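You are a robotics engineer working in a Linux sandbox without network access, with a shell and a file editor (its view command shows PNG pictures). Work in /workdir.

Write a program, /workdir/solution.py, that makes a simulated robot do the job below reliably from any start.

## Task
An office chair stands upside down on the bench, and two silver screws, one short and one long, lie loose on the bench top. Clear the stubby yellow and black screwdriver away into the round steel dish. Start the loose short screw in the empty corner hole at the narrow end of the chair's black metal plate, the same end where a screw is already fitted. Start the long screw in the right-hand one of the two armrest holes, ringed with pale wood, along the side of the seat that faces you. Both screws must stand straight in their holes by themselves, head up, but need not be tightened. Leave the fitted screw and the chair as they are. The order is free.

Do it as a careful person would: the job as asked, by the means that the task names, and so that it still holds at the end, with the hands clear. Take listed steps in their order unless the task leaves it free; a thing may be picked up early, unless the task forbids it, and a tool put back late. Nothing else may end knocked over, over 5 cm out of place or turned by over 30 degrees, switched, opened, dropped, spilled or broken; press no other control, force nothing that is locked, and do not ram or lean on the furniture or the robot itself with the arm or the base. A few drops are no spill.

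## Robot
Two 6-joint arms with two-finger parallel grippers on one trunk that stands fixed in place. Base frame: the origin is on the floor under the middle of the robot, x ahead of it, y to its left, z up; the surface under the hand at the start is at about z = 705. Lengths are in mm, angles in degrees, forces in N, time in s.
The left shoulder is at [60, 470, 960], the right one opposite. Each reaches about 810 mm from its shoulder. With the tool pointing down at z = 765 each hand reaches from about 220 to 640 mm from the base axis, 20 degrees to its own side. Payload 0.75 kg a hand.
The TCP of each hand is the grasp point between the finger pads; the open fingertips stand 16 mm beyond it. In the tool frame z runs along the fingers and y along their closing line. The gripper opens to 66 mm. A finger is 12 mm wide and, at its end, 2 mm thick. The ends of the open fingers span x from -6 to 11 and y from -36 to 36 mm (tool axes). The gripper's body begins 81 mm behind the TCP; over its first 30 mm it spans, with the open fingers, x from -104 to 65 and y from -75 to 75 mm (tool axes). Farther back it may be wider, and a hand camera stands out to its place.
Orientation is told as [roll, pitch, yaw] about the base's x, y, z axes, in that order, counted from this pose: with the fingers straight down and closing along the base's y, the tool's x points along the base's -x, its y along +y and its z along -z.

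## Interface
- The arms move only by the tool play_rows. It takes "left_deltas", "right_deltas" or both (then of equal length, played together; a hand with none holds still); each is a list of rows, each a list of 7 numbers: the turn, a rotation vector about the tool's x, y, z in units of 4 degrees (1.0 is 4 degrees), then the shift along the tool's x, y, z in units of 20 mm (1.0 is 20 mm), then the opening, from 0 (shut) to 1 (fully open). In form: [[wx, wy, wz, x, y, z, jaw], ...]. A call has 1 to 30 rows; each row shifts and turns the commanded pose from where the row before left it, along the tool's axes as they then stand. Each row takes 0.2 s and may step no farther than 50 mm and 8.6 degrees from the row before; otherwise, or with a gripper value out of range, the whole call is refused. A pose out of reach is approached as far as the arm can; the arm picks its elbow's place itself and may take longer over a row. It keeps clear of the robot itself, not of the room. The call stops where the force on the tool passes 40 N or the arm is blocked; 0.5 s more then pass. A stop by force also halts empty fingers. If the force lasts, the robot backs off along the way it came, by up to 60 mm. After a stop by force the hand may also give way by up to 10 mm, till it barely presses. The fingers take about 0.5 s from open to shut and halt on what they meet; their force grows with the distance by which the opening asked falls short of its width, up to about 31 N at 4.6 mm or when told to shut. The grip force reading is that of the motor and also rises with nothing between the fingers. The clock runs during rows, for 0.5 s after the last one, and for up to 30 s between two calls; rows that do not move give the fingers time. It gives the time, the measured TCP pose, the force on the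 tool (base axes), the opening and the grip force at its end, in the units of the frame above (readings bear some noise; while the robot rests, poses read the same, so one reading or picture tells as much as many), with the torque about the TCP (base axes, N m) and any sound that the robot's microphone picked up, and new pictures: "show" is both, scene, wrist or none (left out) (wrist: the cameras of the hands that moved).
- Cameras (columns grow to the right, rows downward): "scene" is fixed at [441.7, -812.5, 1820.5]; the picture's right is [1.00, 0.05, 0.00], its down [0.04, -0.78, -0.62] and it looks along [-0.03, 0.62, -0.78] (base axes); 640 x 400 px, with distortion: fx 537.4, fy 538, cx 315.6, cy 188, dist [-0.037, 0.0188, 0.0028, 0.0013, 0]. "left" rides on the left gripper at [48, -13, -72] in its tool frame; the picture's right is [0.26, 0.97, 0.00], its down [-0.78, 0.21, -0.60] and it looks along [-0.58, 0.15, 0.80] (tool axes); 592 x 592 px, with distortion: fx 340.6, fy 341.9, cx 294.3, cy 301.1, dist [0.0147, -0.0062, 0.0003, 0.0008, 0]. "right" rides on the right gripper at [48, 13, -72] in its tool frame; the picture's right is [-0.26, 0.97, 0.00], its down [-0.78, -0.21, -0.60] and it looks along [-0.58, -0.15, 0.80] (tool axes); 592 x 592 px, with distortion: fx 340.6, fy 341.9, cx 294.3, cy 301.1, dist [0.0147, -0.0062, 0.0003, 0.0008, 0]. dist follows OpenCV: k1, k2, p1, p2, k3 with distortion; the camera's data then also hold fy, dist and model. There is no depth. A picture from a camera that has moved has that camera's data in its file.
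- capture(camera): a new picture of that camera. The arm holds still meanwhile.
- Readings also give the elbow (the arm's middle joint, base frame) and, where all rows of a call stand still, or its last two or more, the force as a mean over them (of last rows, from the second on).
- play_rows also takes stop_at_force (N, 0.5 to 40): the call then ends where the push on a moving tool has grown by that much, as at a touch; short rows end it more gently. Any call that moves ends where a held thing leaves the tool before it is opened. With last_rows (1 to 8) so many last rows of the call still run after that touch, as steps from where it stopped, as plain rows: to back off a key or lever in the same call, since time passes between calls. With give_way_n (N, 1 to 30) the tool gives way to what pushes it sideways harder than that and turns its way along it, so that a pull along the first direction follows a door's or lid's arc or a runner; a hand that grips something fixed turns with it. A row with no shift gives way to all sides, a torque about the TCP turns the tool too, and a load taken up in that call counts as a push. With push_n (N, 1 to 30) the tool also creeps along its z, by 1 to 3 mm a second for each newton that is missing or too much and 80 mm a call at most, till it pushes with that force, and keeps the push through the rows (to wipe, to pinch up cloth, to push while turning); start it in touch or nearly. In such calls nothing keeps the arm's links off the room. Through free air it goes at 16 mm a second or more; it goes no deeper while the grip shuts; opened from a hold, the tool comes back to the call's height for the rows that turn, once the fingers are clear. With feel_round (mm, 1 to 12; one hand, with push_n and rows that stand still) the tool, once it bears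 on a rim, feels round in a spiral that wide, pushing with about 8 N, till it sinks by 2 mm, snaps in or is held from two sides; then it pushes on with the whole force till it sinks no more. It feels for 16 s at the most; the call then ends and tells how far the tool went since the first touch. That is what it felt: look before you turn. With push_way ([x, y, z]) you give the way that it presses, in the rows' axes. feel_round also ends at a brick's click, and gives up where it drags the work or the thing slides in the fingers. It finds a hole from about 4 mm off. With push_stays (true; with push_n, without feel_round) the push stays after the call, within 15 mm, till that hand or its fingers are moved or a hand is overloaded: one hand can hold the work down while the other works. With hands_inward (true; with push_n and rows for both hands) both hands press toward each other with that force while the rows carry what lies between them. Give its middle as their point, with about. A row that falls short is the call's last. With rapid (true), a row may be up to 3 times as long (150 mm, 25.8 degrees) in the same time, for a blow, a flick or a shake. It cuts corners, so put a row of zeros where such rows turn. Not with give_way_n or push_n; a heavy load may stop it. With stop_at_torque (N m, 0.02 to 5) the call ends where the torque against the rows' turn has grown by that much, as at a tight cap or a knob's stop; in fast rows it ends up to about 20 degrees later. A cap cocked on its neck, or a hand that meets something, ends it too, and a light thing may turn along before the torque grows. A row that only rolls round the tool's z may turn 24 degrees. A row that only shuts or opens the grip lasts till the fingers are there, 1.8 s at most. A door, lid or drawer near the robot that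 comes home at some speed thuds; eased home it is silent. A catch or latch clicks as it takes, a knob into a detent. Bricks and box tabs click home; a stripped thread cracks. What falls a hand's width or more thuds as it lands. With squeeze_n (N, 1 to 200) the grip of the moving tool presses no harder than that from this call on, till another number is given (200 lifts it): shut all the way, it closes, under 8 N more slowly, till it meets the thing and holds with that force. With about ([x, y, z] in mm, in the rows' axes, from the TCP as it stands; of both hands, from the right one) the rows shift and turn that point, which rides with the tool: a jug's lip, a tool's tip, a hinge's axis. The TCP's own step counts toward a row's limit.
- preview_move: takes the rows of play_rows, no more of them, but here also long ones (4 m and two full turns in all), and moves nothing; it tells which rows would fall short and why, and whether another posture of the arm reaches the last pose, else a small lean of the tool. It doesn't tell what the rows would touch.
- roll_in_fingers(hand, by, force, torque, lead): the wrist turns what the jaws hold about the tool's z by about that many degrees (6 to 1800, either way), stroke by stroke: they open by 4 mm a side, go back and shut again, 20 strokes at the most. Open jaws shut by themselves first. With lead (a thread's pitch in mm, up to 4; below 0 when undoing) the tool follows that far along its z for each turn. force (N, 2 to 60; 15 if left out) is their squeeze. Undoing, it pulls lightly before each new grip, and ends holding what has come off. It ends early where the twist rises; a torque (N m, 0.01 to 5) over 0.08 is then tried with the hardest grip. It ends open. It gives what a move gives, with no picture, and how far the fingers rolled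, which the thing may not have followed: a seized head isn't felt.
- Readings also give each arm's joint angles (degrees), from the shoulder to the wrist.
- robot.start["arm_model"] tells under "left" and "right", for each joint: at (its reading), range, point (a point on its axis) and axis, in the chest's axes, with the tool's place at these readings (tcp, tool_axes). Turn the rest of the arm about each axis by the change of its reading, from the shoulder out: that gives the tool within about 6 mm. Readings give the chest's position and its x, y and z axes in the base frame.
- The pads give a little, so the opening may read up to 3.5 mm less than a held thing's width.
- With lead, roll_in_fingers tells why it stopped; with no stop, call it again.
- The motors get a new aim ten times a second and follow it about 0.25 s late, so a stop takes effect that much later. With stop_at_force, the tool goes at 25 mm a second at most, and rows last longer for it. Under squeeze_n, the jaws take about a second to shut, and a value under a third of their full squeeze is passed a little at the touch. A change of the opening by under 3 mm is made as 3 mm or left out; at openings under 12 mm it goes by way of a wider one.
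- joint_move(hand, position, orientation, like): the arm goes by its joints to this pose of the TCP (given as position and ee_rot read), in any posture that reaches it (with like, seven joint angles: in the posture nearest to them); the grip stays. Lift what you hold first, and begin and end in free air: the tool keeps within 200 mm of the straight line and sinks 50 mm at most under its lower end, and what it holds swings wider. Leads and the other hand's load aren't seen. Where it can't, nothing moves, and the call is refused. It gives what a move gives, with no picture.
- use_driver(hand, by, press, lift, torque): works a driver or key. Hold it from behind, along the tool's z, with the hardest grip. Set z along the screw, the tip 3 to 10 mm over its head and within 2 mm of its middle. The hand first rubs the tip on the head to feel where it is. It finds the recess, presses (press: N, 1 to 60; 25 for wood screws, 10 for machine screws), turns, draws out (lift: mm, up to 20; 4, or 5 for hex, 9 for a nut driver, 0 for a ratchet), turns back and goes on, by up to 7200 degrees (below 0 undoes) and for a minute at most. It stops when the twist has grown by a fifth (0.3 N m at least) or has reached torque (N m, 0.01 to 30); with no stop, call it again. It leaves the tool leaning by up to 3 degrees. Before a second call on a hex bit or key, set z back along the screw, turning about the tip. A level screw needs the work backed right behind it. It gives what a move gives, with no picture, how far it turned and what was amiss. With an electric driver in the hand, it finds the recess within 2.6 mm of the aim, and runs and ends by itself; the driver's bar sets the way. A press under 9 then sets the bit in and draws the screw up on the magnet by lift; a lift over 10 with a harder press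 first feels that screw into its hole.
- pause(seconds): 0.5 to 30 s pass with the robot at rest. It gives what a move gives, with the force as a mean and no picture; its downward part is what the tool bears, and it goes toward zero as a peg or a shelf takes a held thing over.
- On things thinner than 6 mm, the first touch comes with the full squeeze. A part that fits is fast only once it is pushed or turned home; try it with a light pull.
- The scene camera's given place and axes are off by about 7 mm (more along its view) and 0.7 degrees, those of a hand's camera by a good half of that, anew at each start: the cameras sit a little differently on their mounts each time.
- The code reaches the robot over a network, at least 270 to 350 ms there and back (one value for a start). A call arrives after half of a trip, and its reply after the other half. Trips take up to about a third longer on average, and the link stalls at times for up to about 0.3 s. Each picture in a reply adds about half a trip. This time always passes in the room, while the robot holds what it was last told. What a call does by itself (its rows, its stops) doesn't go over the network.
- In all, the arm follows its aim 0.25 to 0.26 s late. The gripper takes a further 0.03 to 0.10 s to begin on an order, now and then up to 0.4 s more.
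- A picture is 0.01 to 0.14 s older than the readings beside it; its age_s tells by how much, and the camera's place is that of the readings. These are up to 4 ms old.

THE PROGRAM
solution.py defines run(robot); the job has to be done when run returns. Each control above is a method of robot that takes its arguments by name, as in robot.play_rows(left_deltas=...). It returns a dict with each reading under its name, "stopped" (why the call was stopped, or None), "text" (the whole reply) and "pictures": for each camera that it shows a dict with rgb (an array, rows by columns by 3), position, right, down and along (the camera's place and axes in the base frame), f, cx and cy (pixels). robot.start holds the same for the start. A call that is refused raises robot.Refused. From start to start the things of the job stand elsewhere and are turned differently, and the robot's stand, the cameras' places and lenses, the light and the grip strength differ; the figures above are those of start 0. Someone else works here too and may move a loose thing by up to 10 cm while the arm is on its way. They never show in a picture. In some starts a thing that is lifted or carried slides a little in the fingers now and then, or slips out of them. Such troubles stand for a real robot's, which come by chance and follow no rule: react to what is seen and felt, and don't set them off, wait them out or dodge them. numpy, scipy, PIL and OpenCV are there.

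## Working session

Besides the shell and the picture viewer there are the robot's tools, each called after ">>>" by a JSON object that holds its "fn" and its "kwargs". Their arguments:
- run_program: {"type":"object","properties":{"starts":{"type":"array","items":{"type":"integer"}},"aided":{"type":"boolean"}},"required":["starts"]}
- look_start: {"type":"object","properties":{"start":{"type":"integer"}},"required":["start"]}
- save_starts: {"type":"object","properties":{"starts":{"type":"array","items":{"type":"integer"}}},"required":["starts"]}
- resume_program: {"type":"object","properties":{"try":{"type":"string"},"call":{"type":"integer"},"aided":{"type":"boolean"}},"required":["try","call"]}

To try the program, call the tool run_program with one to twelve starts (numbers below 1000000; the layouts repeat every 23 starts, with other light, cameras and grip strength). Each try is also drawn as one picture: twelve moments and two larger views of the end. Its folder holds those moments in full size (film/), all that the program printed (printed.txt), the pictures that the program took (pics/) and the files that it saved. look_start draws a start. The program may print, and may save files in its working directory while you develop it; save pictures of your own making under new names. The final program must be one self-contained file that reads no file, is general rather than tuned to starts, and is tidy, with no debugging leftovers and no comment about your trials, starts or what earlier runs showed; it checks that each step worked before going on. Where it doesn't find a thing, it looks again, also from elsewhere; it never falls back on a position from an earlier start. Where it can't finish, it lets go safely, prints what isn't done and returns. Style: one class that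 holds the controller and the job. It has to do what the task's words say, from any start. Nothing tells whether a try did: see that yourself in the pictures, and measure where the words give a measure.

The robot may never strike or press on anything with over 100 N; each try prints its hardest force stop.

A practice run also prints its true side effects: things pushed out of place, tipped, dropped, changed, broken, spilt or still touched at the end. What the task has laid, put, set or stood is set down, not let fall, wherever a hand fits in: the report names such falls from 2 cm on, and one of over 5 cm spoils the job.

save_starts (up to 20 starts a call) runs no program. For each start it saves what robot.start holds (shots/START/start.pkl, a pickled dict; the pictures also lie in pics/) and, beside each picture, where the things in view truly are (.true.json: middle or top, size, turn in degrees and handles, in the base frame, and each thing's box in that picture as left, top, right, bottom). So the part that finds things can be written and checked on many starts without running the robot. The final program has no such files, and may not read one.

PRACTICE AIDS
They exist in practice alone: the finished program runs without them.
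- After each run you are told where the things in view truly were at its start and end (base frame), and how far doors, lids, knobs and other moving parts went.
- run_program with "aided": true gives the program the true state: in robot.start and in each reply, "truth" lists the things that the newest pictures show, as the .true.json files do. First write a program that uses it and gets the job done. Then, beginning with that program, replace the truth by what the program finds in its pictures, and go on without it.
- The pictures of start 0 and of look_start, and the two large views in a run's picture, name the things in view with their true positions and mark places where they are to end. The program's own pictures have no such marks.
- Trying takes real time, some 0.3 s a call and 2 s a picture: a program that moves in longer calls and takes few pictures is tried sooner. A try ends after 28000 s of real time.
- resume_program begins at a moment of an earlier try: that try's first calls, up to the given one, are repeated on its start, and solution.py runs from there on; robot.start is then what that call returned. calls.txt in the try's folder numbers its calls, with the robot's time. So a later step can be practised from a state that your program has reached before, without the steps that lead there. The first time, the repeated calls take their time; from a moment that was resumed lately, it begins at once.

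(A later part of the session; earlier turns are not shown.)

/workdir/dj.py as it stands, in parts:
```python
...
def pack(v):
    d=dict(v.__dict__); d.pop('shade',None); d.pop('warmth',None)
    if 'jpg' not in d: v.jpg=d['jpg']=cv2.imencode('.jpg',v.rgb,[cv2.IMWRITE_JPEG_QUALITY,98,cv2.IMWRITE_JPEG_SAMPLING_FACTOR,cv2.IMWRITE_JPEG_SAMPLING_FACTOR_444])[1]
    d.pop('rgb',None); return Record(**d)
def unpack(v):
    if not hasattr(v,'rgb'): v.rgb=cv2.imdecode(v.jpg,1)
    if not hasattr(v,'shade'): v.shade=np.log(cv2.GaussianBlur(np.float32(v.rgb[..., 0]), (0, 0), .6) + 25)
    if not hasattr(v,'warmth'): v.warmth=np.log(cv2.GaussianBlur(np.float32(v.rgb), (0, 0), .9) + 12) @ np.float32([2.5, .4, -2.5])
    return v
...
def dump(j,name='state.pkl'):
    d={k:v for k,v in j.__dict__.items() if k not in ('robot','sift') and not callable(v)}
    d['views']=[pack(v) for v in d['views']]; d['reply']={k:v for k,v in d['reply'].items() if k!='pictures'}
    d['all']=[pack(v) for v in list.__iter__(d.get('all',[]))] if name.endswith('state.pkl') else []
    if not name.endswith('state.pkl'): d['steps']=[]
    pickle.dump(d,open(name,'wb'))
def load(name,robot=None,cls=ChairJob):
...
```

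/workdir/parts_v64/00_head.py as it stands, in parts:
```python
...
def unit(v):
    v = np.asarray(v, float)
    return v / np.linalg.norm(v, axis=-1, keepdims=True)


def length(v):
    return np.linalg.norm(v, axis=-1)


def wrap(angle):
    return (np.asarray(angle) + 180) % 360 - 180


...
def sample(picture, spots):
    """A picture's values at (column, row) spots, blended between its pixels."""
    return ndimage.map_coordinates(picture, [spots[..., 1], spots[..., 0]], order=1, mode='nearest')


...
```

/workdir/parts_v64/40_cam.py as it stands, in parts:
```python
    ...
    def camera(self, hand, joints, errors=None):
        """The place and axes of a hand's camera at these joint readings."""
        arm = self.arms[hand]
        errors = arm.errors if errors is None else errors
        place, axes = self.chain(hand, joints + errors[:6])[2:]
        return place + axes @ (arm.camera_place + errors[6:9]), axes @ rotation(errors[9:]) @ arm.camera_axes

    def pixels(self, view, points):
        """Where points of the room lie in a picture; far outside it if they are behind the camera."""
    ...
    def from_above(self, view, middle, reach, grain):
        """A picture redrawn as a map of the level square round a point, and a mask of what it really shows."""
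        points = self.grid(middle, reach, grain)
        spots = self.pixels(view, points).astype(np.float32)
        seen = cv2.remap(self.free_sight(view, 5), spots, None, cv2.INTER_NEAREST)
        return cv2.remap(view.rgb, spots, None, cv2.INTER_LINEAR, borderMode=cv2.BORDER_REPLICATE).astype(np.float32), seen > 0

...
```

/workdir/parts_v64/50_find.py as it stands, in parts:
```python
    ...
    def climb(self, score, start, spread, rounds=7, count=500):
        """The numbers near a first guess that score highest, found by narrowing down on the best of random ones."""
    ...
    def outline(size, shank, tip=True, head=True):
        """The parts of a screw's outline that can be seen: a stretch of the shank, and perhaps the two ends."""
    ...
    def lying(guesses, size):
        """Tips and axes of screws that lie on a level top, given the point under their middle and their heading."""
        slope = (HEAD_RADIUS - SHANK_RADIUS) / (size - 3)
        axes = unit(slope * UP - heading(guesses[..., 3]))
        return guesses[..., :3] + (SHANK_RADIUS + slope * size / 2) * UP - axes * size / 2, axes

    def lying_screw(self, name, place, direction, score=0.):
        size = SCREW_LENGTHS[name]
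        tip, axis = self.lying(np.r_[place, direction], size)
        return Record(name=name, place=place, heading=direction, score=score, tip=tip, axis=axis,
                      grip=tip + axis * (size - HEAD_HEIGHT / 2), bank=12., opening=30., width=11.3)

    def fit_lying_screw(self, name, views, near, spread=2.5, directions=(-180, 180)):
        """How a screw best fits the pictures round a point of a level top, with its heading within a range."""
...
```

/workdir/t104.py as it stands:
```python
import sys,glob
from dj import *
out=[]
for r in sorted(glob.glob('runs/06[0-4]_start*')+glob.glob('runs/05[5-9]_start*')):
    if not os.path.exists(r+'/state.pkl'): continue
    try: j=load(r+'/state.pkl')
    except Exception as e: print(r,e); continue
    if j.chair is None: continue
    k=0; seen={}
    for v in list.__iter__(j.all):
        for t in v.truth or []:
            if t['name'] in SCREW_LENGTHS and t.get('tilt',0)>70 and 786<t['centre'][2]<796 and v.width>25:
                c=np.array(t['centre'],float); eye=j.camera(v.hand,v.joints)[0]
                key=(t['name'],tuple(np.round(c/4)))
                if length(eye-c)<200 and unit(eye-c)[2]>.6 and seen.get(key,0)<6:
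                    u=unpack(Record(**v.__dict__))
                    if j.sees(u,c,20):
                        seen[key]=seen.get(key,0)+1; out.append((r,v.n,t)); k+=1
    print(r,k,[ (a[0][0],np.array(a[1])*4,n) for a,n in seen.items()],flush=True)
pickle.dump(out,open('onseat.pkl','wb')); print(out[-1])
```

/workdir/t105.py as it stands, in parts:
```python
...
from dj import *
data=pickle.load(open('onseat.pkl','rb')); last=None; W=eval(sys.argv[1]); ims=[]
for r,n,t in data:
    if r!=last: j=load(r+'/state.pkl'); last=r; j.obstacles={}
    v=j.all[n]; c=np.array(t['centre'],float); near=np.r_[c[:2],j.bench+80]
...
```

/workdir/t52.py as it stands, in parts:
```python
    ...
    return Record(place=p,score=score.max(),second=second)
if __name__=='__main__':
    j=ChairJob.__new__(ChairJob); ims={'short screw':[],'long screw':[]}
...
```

View /workdir/m.png

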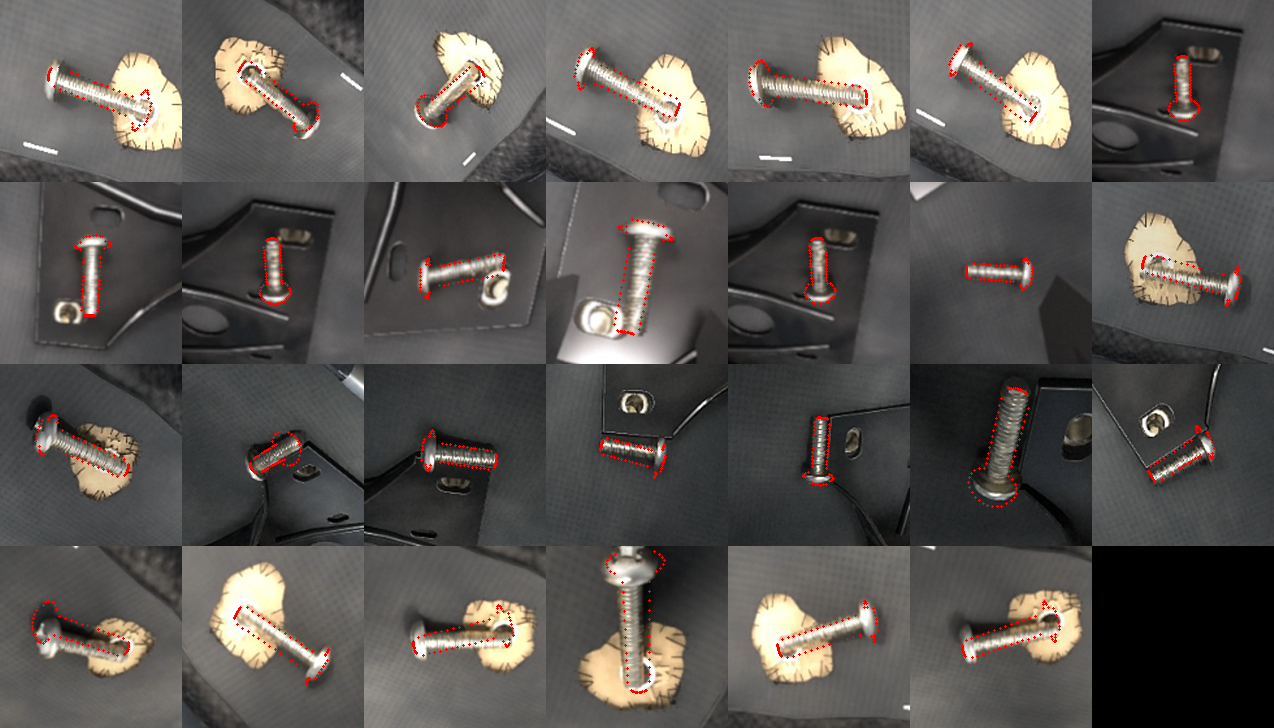

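```bash
cd /workdir; sed -i 's/seen.get(key,0)<6/seen.get(key,0)<22/; s/06\[0-4\]_start\*/0[456][0-9]_start*/; s/+glob.glob(.runs\/05\[5-9\]_start\*.)//' t104.py; python3 t104.py 2>&1 | grep -v ' 0 \[\]' | cut -c1-250; python3 -c "
import pickle
d=pickle.load(open('lying.pkl','rb')); print(type(d),len(d)); print(d[0] if isinstance(d,list) else list(d)[:3])" 2>&1 | cut -c1-600; grep -l lying.pkl t*.py
```

```text
runs/046_start1 6 [('l', array([472., -64., 788.]), 5), ('l', array([476., -64., 788.]), 1)]
runs/046_start14 2 [('l', array([ 392., -184.,  788.]), 2)]
runs/046_start3 4 [('l', array([520., -64., 792.]), 4)]
runs/046_start4 5 [('s', array([648., 184., 792.]), 5)]
runs/046_start9 15 [('l', array([ 448., -164.,  788.]), 15)]
runs/055_start28 6 [('l', array([ 396., -188.,  788.]), 6)]
runs/060_start1 11 [('s', array([600.,  72., 792.]), 10), ('s', array([536.,  80., 792.]), 1)]
runs/060_start5 2 [('l', array([ 376., -200.,  792.]), 2)]
runs/064_start93 9 [('s', array([572.,  80., 792.]), 9)]
runs/064_start95 22 [('l', array([512., -80., 788.]), 22)]
('runs/064_start95', 151, {'name': 'long screw', 'centre': [514.0, -79.0, 789.0], 'size': [13.0, 13.0, 34.0], 'yaw': -176.0, 'tilt': 82, 'foot_top_z': [778.0, 801.0]})
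<class 'list'> 330
namespace(run='046_start1', name='short screw', view=namespace(hand='left', joints=array([ 55.51502004,  30.2677971 , 103.92809632, -10.70842034,
        53.1728827 , -54.32304829]), width=66.0, lens=array([[340.6,   0. , 294.3],
       [  0. , 341.9, 301.1],
       [  0. ,   0. ,   1. ]]), distortion=array([ 0.0147, -0.0062,  0.0003,  0.0008,  0.    ]), n=26, errors=array([ 0.94583823, -0.03676462, -0.03947609, -0.77311589, -1.0984084 ,
       -1.45495086, -0.31224909,  0.56473069, -0.01516399,  0.39531404,
       -0.30756096,  0.10083972]), truth=[{'name': 'stubby screwdriver', 'centre': [254.0, -155.0, 726.0], 'size': [31.0, 31.0, 98.0], 'yaw': -148.0, 'tilt': 90, 'foot_top_z': [704.0, 748.0]}, {'name': 'screw dish', 'centre': [264.0, -156.0, 718.0], 'size': [138.0, 138.0, 26.0], 'yaw': -110.0, 'tilt': 0, 'foot_top_z': [705.0, 731.0]}, {'name': 'short screw', 'centre': [314.0, 169.0, 710.0], 'size': [13.0, 13.0, 26.0], 'yaw': 0.0, 'tilt': 81, 'foot_top_z': [700.0, 720.0]}, {'name': 'near left plate hole', 'top': [591.0, 80.0, 780.0], 'size': [7.0, 7.0], 'yaw': -102.0}, {'name': 'long screw', 'c
       [ 175.,   70.,  178.,  175.,  126.,  175.]]), errors=array([ 0.94583823, -0.03676462, -0.03947609, -0.77311589, -1.0984084 ,
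       -1.45495086, -0.31224909,  0.56473069, -0.01516399,  0.39531404,
       -0.30756096,  0.10083972]), command=array([ 7.27937573e+01, -3.66991383e+01,  1.26120198e+02,  5.00707348e-01,
        8.96253483e+01, -6.02659113e-02]), jaw=1.0, joints=array([ 7.28099208e+01, -3.55868021e+01,  1.26204727e+02,  4.99698190e-01,
        8.95828771e+01, -9.37200034e-02]), camera_place=array([ 48.87609087, -12.76121387, -71.47460501]), camera_axes=array([[ 0.25739337, -0.77517538, -0.57693308],
       [ 0.96630576,  0.20564405,  0.15480218],
       [-0.00135598, -0.59733881,  0.80198785]])), 'right': namespace(sign=np.float64(1.0), shoulder=array([  60.2, -470. ,  959.8]), upper=np.float64(305.8584149569863), fore=np.float64(300.00576661124364), hand=np.float64(199.71154197992664), bend=np.float64(11.221393301011167), limits=array([[-175., -104.,    2., -175., -105., -175.],
       [ 175.,   70.,  178.,  175.,  126.,  175.]]), errors=array([-1.65861179,  0.044058  ,  0.20465567,  2.50805127,  2.09036658,
       -2.59760201,  4.05528732, -0.67762902, -2.79413159, -0.36619674,
       -0.50793283, -0.17526315]), command=array([ 76.77459822, -36.56514877, 125.54047625,  -2.60822111,
        86.57881901,   2.29578015]), jaw=1.0, joints=array([ 76.62459822, -35.01233566, 126.04047625,  -2.70822111,
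        86.37881901,   2.39578015]), camera_place=array([ 47.48367411,  12.96111531, -73.26827542]), camera_axes=array([[-0.2546052 , -0.77517302, -0.57817211],
       [ 0.96704448, -0.20475382, -0.15133023],
       [-0.00107584, -0.59764761,  0.80175818]]))}, chair=namespace(score=np.float32(3.0225065), heading=-1, axes=array([[ 0.9998477 ,  0.01745241,  0.        ],
       [-0.01745241,  0.9998477 ,  0.        ],
       [ 0.        ,  0.        ,  1.        ]]), place=array([647., -39., 785.]), rods=array([[   0.        ,  -50.        ,   10.        ,    0.        ,
          45.        ,   10.        ,   42.        ],
       [   0.        ,  -64.        ,   22.        ,    0.        ,
         -82.        ,   90.        ,   32.        ],
       [   0.        ,    0.        ,    0.        ,    0.        ,
           0.        ,  330.        ,   30.        ],
       [   0.        ,    0.        ,  305.        ,  271.89233611,
         126.78547852,  343.        ,   12.        ],
       [ 267.36079718,  124.67238721,  360.        ,  267.36079718,
         124.67238721,  392.        ,   22.        ],
       [   0.        ,    0.        ,  305.        ,  -36.56080302,
         297.76384549,  343.        ,   12.        ],
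       [ -35.9514563 ,  292.80111473,  360.        ,  -35.9514563 ,
         292.80111473,  392.        ,   22.        ],
       [   0.        ,    0.        ,  305.        , -294.48815503,
          57.24269861,  343.        ,   12.        ],
       [-289.58001912,   56.28865364,  360.        , -289.58001912,
          56.28865364,  392.        ,   22.        ],
       [   0.        ,    0.        ,  305.        , -145.44288607,
        -262.38591214,  343.        ,   12.        ],
       [-143.01883797, -258.01281361,  360.        , -143.01883797,
        -258.01281361,  392.        ,   22.        ],
       [   0.        ,    0.        ,  305.        ,  204.59950802,
        -219.40611049,  343.        ,   12.        ],
       [ 201.18951622, -215.74934198,  360.        ,  201.18951622,
        -215.74934198,  392.        ,   22.        ]]), berth=18.0), bench=705.0, last_seen={'dish': array([ 260., -156.,  705.]), 'screwdriver': array([ 261.84733045, -171.41182222,  705.        ]), 'short screw': array([590.2469736 ,  73.63411006, 789.30003326]), 'long screw': array([ 550.26187364, -114.07514228,  785.0027123 ])})
t56.py
t57.py
t58.py
t59.py
```

```bash
cd /workdir; cat > t106.py <<'E'
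import sys,copy
from dj import *
data=pickle.load(open('onseat.pkl','rb')); last=None; out=[]; ims=[]; keys={}
for r,n,t in data:
    if r!=last: j=load(r+'/state.pkl'); last=r; j.obstacles={}
    v=j.all[n]; c=np.array(t['centre'],float); key=(r[5:],tuple(np.round(c/10)))
    arms=copy.deepcopy(j.arms); arms[v.hand].errors=v.errors
    hole=j.holes[t['name']].place if t['name'] in j.holes else None
    out.append(Record(key=key,name=t['name'],view=pack(v),arms=arms,chair=j.chair,centre=c,hole=hole))
    if key not in keys or (keys[key]==1):
        keys[key]=keys.get(key,0)+1
        pic,_=j.from_above(v,np.r_[c[:2],789],35,.35); im=np.ascontiguousarray(np.uint8(pic)[::-1,::-1,::-1]); cv2.putText(im,key[0],(3,14),0,.5,(0,255,0)); ims.append(im)
pickle.dump(out,open('onseat2.pkl','wb')); print(list(keys))
while len(ims)%6: ims.append(ims[0]*0)
cv2.imwrite('m.png',np.vstack([np.hstack(ims[k:k+6]) for k in range(0,len(ims),6)]))
E
python3 t106.py | sed 's/np.float64//g'
```

```text
[('046_start1', ((47.0), (-6.0), (79.0))), ('046_start1', ((48.0), (-6.0), (79.0))), ('046_start14', ((39.0), (-18.0), (79.0))), ('046_start3', ((52.0), (-6.0), (79.0))), ('046_start4', ((65.0), (19.0), (79.0))), ('046_start9', ((45.0), (-16.0), (79.0))), ('055_start28', ((40.0), (-19.0), (79.0))), ('060_start1', ((60.0), (7.0), (79.0))), ('060_start1', ((54.0), (8.0), (79.0))), ('060_start5', ((38.0), (-20.0), (79.0))), ('064_start93', ((57.0), (8.0), (79.0))), ('064_start95', ((51.0), (-8.0), (79.0)))]
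```

View /workdir/m.png

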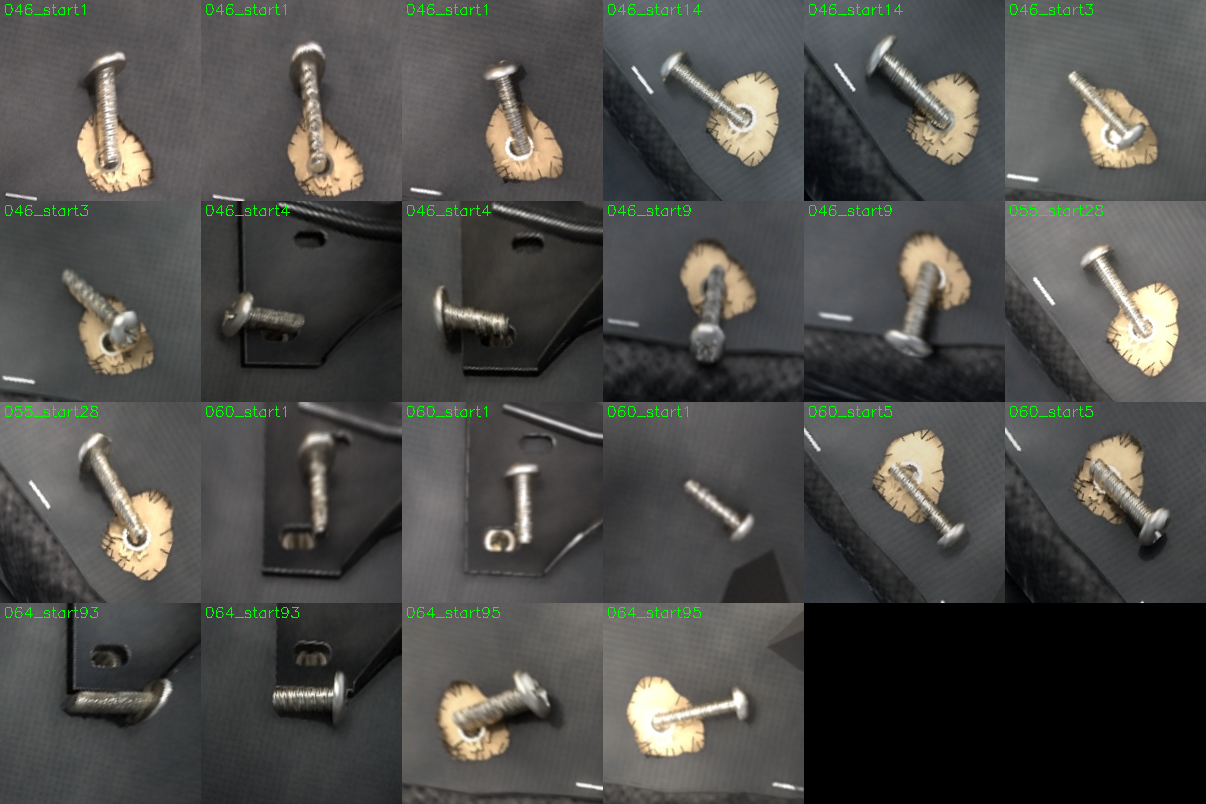

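```bash
cd /workdir; cat > t107.py <<'E'
import sys
from dj import *
H={('046_start1',47):180,('046_start1',48):-168,('046_start14',39):-130,('046_start3',52):42,('046_start4',65):-95,('046_start9',45):-12,('055_start28',40):-148,('060_start1',60):-178,('060_start1',54):50,('060_start5',38):42,('064_start93',57):85,('064_start95',51):104}
data=pickle.load(open('onseat2.pkl','rb'))
def cases(cls,steep=0):
    j=cls.__new__(cls); j.random=np.random.default_rng(0); j.bench=705.; j.obstacles={}
    for d in data:
        j.arms=d.arms; j.chair=d.chair; v=unpack(Record(**d.view.__dict__)); d.h=H[d.key[0],int(d.key[1][0])]
        d.up=unit(j.camera(v.hand,v.joints)[0]-d.centre)[2]
        if d.up>steep: yield j,d,v
def verdict(f,d):
    if f is None: return '.'
    if length((f.place-d.centre)[:2])>13: return 'x'
    e=abs(wrap(f.heading-d.h)); return '+' if e<13 else 'F' if e>150 else 'a'
def report(tag,res):
    s=''; last=None
    for d,r in res:
        s+=(' ' if d.key!=last else '')+r; last=d.key
    print('%-22s'%tag,'%2d/%d'%(s.count('+'),len(res)),s,flush=True)
E
cat > t108.py <<'E'
from t107 import *
class V(ChairJob):
    W=None; neg=.7; mix=False; headw=0
    def outline_match(s,view,tips,axes,parts,blur):
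        sight = tips + 12 * axes - s.camera(view.hand, view.joints)[0]
        step = max(blur, 1.2 * length(sight).mean() / view.lens[0, 0])
        sight = unit(sight); across = unit(np.cross(axes, sight)); upward = np.cross(sight, across)
        backward = np.cross(across, axes) * np.sign((axes * sight).sum(-1, keepdims=True))
        tips, axes, across, upward, backward = (v[:, None, None] for v in (tips, axes, across, upward, backward))
        along, radius, angle = np.moveaxis(parts[..., None], -2, 0)
        cosine, sine = np.cos(np.radians(angle)), np.sin(np.radians(angle))
        edge = tips + along * axes + radius * (cosine * across + sine * backward)
        spots, outer = s.pixels(view, np.array([edge, edge + step * (cosine * across - sine * upward)]))
        inside, outside, beyond = (sample(view.steel, spots + (outer - spots) * k) for k in (-1, 1, 2.5))
        steps = np.maximum(inside - outside, s.neg * (outside - inside)) - .7 * np.abs(outside - beyond)
        return np.exp(np.log(np.clip(steps.mean(-1), -.02, .7) + .06).mean(-1)) - .06
def chan(v,kind):
    c=cv2.GaussianBlur(np.float32(v.rgb),(0,0),.6); R,G,B=np.moveaxis(c,2,0)
    if kind=='R': return np.log(R+25)
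    if kind=='B': return np.log(B+25)
    if kind[0]=='L': k=float(kind[1:]); return np.log(np.maximum(B-k*(R-B),0)+25)
    if kind[0]=='M':
        k=float(kind[1:]); g=np.median(c[::8,::8],axis=(0,1)); return np.log(np.maximum(B-k*np.maximum(R-B-10,0),np.median(B)*.8*(R-B>25))+25)
if __name__=='__main__':
  for kind,neg in eval(sys.argv[1]):
    V.neg=neg; res=[]
    for j,d,v in cases(V):
        v.steel=chan(v,kind); f=j.fit_lying_screw(d.name,[v],np.r_[d.centre[:2],785],5.); res.append((d,verdict(f,d)))
    report('%s %s'%(kind,neg),res)
E
(python3 t108.py "[('R',.7),('B',.7),('L1',.7),('L1',0),('L1',-1)]" > o1.txt & python3 t108.py "[('L.6',0),('L1.5',0),('M2',0),('M2',.7),('M2',-1)]" > o2.txt; wait); cat o1.txt o2.txt
```

```text
R 0.7                  50/82  FFaa+ + F+ +a+a xx++x a++++aF+F+F+F+a +F+++F ++++++++++ + a+ ++F++++++ FFF++F+F+FF+F+++FF+F++
B 0.7                  52/82  F+aa+ + F+ ++++ xx++x F+++++FFFFF+F+F +F++F+ ++++F+++++ + FF ++++++++F F+F++F+F+Fa+F+F++++F++
L1 0.7                 53/82  +Fa+F + F+ ++++ x+++x F+F++++++FFF++F F+++F+ ++++F+++++ + F+ F+++++++F F+F++F+F+FF+F+F+FF+F++
L1 0                   44/82  ++++F + ++ ++++ FFFxx ++FFFF+FFFFF+FF FFFaFa ++++F+F+++ + F+ ++F++F+++ +FF+FF+F+F++F+F+F++F++
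L1 -1                  50/82  +++++ + F+ ++++ FFFxx ++F+FF+F+FFF+FF FF+FFa ++++F+F+++ + F+ +++++++++ +FF++F+F+F++F+F+F++F++
L.6 0                  38/82  FFF+F + F+ ++++ xxFxx +FF++F+FFFFF+FF FFFFF+ ++++F+F+++ + F+ ++F++F+++ FFF++F+FFFF+F+F+FF+F+F
L1.5 0                 44/82  +F++F F F+ ++++ FFFxx ++F+F++F+FFF+F+ F+aa+a +++F++F+F+ + F+ +++++F++F +FF+FF+a+F++F+FaF++a+F
M2 0                   45/82  FFFa+ + F+ F+++ xxFxx ++F+F++F+FFF+++ +Fa+++ ++++F+++++ + F+ ++F++F+++ +FF+FFFF+++FF++FF+FFFF
M2 0.7                 56/82  FFaaF + F+ ++F+ x+++x ++a++++FFFFF+++ F+++Fa ++++++++++ + ++ +++F+F+++ ++F++F++++a+F+F++++F++
M2 -1                  54/82  ++F+F + F+ F+++ a+Fxx ++F+F++F+FF++F+ +Faa+a ++++F+++++ + F+ +++++++++ +FF++FFF++++F+F++++a++
```

```bash
cd /workdir; cat > t109.py <<'E'
from t108 import *
# both orientations' fits and several features for each
def both(s,name,views,near,spread=5.):
    size=SCREW_LENGTHS[name]; parts=s.outline(size,(1.5,size-7))
    score=lambda g,blur,parts=parts: np.mean([s.outline_match(v,*s.lying(g,size),parts,blur) for v in views],axis=0)
    rise=.001
    rough=np.column_stack([near+s.random.normal(0,[spread,spread,rise],(3000,3)),s.random.uniform(-180,180,3000)])
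    first=rough[score(rough,1.5).argmax()]
    fits=[s.climb(lambda g:score(g,1.),first+[0,0,0,t],[2,2,rise,8],4,300) for t in (0,180)]
    return np.array([s.climb(lambda g:score(g,0),f,[.6,.6,rise/2,2],4,200) for f in fits])
if __name__=='__main__':
    out=[]
    for j,d,v in cases(V):
        V.neg=.7; v.steel=chan(v,sys.argv[1]); out.append(both(j,d.name,[v],np.r_[d.centre[:2],785]))
    pickle.dump(out,open('both_%s.pkl'%sys.argv[1],'wb'))
E
python3 t109.py L1 & python3 t109.py R; wait
cat > t110.py <<'E'
from t108 import *
fits=pickle.load(open('both_%s.pkl'%sys.argv[1],'rb')); R={}
def wings(j,v,pic,f,size,al,rad):
    tip,ax=j.lying(f,size); eye=j.camera(v.hand,v.joints)[0]; ac=unit(np.cross(ax,tip-eye))
    A,Rr=np.meshgrid(al,rad); P=tip[:,None,None,None]+A[...,None]*ax[:,None,None,None]+np.array([1,-1])[:,None,None,None]*Rr[...,None]*ac[:,None,None,None]
    return sample(pic,j.pixels(v,P)).mean((2,3))
for (j,d,v),f in zip(cases(V),fits):
    size=SCREW_LENGTHS[d.name]; parts=j.outline(size,(1.5,size-7)); F={}
    for k in 'R','L1':
        v.steel=chan(v,k)
        F['all'+k]=j.outline_match(v,*j.lying(f,size),parts,0); F['head'+k]=j.outline_match(v,*j.lying(f,size),parts[-3:],0); F['side'+k]=j.outline_match(v,*j.lying(f,size),parts[-3:-1],0)
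        F['notip'+k]=j.outline_match(v,*j.lying(f,size),parts[[0,1,2,3,6,7,8]],0)
        on=wings(j,v,v.steel,f,size,size-np.linspace(1.5,3.7,4),np.linspace(3.7,5.8,4)); out=wings(j,v,v.steel,f,size,size-np.linspace(1.5,3.7,4),np.linspace(7.5,9.5,4))
        F['wing'+k]=(on-out).min(1); F['wingm'+k]=(on-out).mean(1)
    F['head2']=F['headR']+F['headL1']; F['all2']=F['allR']+F['allL1']; F['mix']=F['head2']+F['all2']; F['mixw']=F['all2']+.5*F['wingmL1']; F['hw']=F['head2']+.5*F['wingmL1']; F['wing2']=F['wingmR']+F['wingmL1']
    if d.up>float(sys.argv[2]):
        for k,x in F.items(): R.setdefault(k,[]).append((d,verdict(j.lying_screw(d.name,f[x.argmax(),:3],f[x.argmax(),3]),d)))
for k in R: report(k,R[k])
E
python3 t110.py L1 .0; python3 t110.py R .0
```

```text
allR                   54/82  FFa+F + F+ ++++ x+F+x FF++F+F+FFaFF+F FF++++ ++++++++++ + +F ++F++F+++ F++++++++FF++++++F++F+
headR                  71/82  ++a++ + F+ F+++ x++Fx ++++++++++a++++ ++++++ ++++++++++ + ++ F++++++++ +++++++++aa++++++a++++
sideR                  72/82  ++a++ + F+ F+++ x+++x ++++++++++a++++ ++++F+ ++++++++++ + ++ +++++++++ +++++++++aa++++++a++++
notipR                 66/82  ++a++ + F+ F+++ x+++x +F++F+++++a++++ +F++++ ++++++++++ + ++ F+F++++++ F++++++++aa++++++a++F+
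wingR                  55/82  +Fa++ + ++ +FFF x+F+x F+++++++++F++++ +FF+F+ +++F++++FF + ++ ++F++++++ ++++F+F+FaF++F+F+FF++F
wingmR                 67/82  +Fa++ + ++ F+++ x+++x F+++++++++F++++ +FF+F+ +++F++++++ + F+ +++++++++ +++++++++FF++++++F++++
allL1                  59/82  FFa+F + F+ ++++ x+++x F+F++++++FFF++F F+++FF ++++F+++++ + F+ F++++++++ F++++++++FF++++++F++++
headL1                 57/82  ++a++ + F+ ++++ x+++x ++++F+++++a++++ +F++++ ++++++++++ + ++ F++++++++ ++FF+FFF+aaFFFFFFaFFF+
sideL1                 50/82  F+F+F + F+ F+++ x+++x ++++F+++++a++++ +FF+F+ ++++++F+++ + F+ +++++++++ F+FF+FFFFFa+FFFFFaFFF+
notipL1                69/82  ++a++ + F+ ++++ x+++x ++++F+++++a++++ ++++++ ++++++++++ + ++ F+F++++++ F++++++++aa++++++a++F+
wingL1                 48/82  +FF++ + F+ +FFF x+F+x ++++++++++F+F++ +FFFFF +++F+F++FF + +F +++++++++ +F+FF+F+FFaF+F+F+a++FF
wingmL1                52/82  FFF++ + F+ +F++ x+F+x ++++++++++F++++ +FFFFF +++F+++++F + +F +++++++++ +++FF+F+FFaF+F+F+aF+FF
head2                  67/82  ++a++ + F+ F+++ x+++x ++++F+++++a++++ ++++++ ++++++++++ + ++ F++++++++ +++++++F+aa+++FF+a++F+
all2                   56/82  FFa+F + F+ ++++ x+++x FF++F+F++FFFF+F F+++F+ ++++F+++++ + FF F++++++++ F++++++++FF++++++F++++
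mix                    70/82  ++a++ + F+ ++++ x+++x ++++F+++++a++++ ++++++ ++++++++++ + ++ F++++++++ F++++++++aa++++++a++F+
mixw                   60/82  FFa++ + F+ ++++ x+F+x ++++++++++F++++ +FF+FF +++F++++++ + +F +++++++++ F+++F+F++Fa++++F+a++F+
hw                     65/82  ++a++ + F+ ++++ x+++x ++++++++++a++++ +FF+F+ +++F++++++ + ++ +++++++++ ++++++FF+aa++F+F+a++F+
wing2                  63/82  +Fa++ + ++ +F++ x+F+x ++++++++++F++++ +FF+F+ +++F++++++ + ++ +++++++++ ++++F+F+FFF++F+F+a++++
allR                   55/82  FFaa+ + F+ +a+a xx++x a++++a+FF+F+FFa +F+++F ++++++++++ + a+ ++F++++++ FF+++++++FF++++++a++++
headR                  61/82  F+aa+ + ++ +a+a xx++x a++++a++F+a+F+a +++++a ++++++++++ + a+ ++F++++++ a++++++++Fa++++++a++++
sideR                  60/82  F+Fa+ + F+ +a+a xx++x a++++a++F+a+F+a +++++F ++++++++++ + a+ ++F++++++ a++++++++FF++++++a++++
notipR                 60/82  F+aa+ + ++ +a+a xxF+x a++++a++F+a+F+a +++++a ++++++++++ + a+ ++F++++++ a++++++++FF++++++a++++
wingR                  48/82  aFFa+ + F+ FaFa xx++x a++++a++F+F+F+a ++F+FF ++++F++++F + FF ++F++++++ FF+FF++++FF++++++F+++F
wingmR                 54/82  FFFa+ + F+ Fa+a xx++x a++F+a++a+a+a+a +FF+FF ++++F+++++ + a+ +++++++++ a++++++++Fa++++++a++++
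allL1                  47/82  FFaaF + ++ +a+a xxF+x a++++F++F+aFF+F +F++Fa ++++F+F+++ + aF F+F+++++F F+++++F+FFF++++F+F++++
headL1                 58/82  F+aa+ + ++ +a+F xxF+x a++++a++F+a+F+a +++++a ++++++++++ + a+ +++++++++ a++++++F+aa+++F+Fa++++
sideL1                 53/82  F+Fa+ + F+ +a+F xx++x a++++a++F+a+F+a ++++Fa ++++F+++++ + a+ ++F++++++ a++++++F+aa++FF+FaF+++
notipL1                53/82  F+aa+ + ++ +aFF xxF+x a++++a++F+a+F+a +F+++a ++++++++++ + aF ++F+++F+F F+++++F+FaF++++++a++++
wingL1                 42/82  aFFaF + F+ FFFF xx++x a++++a++a+a+a+a F+F+Fa ++++F++++F + a+ ++F+F++F+ FFF+F+++FFF+F++++F+F+F
wingmL1                37/82  aFFa+ + F+ +FFa xxF+x a++++a++a+a+a+a FFFFFa ++++F+F+FF + a+ +++++++F+ a+F+F+FFFaa+FF+F+FFF+F
head2                  58/82  F+aa+ + ++ +a+a xxF+x a++++a++F+a+F+a +++++a ++++++++++ + a+ ++F++++++ a++++++F+aa+++F++a++++
all2                   52/82  FFaaF + ++ +a+a xxF+x a++++a+FF+F+F+F +F+++F ++++++++++ + aF F+F++++++ F+++++F+FFF++++++F++++
mix                    60/82  F+aa+ + ++ +a+a xxF+x a++++a++F+a+F+a +++++a ++++++++++ + a+ ++F++++++ a++++++++Fa++++++a++++
mixw                   43/82  FFFaF + F+ +F+a xxF+x a++++a++F+a+F+a FFFFFa ++++F+F+++ + a+ +++++++++ a+F+F+F+FaF++F+F+FFF++
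hw                     55/82  a+Fa+ + ++ +a+a xxF+x a++++a++a+a+F+a +FF+Fa ++++++++++ + a+ +++++++++ a+F++++F+aa++++++a+F++
wing2                  43/82  aFFa+ + F+ FFFa xxF+x a++++a++a+a+a+a FFFFFa ++++F+F+F+ + a+ +++++++++ a+++F+F+Faa++F+F+FF+++
```

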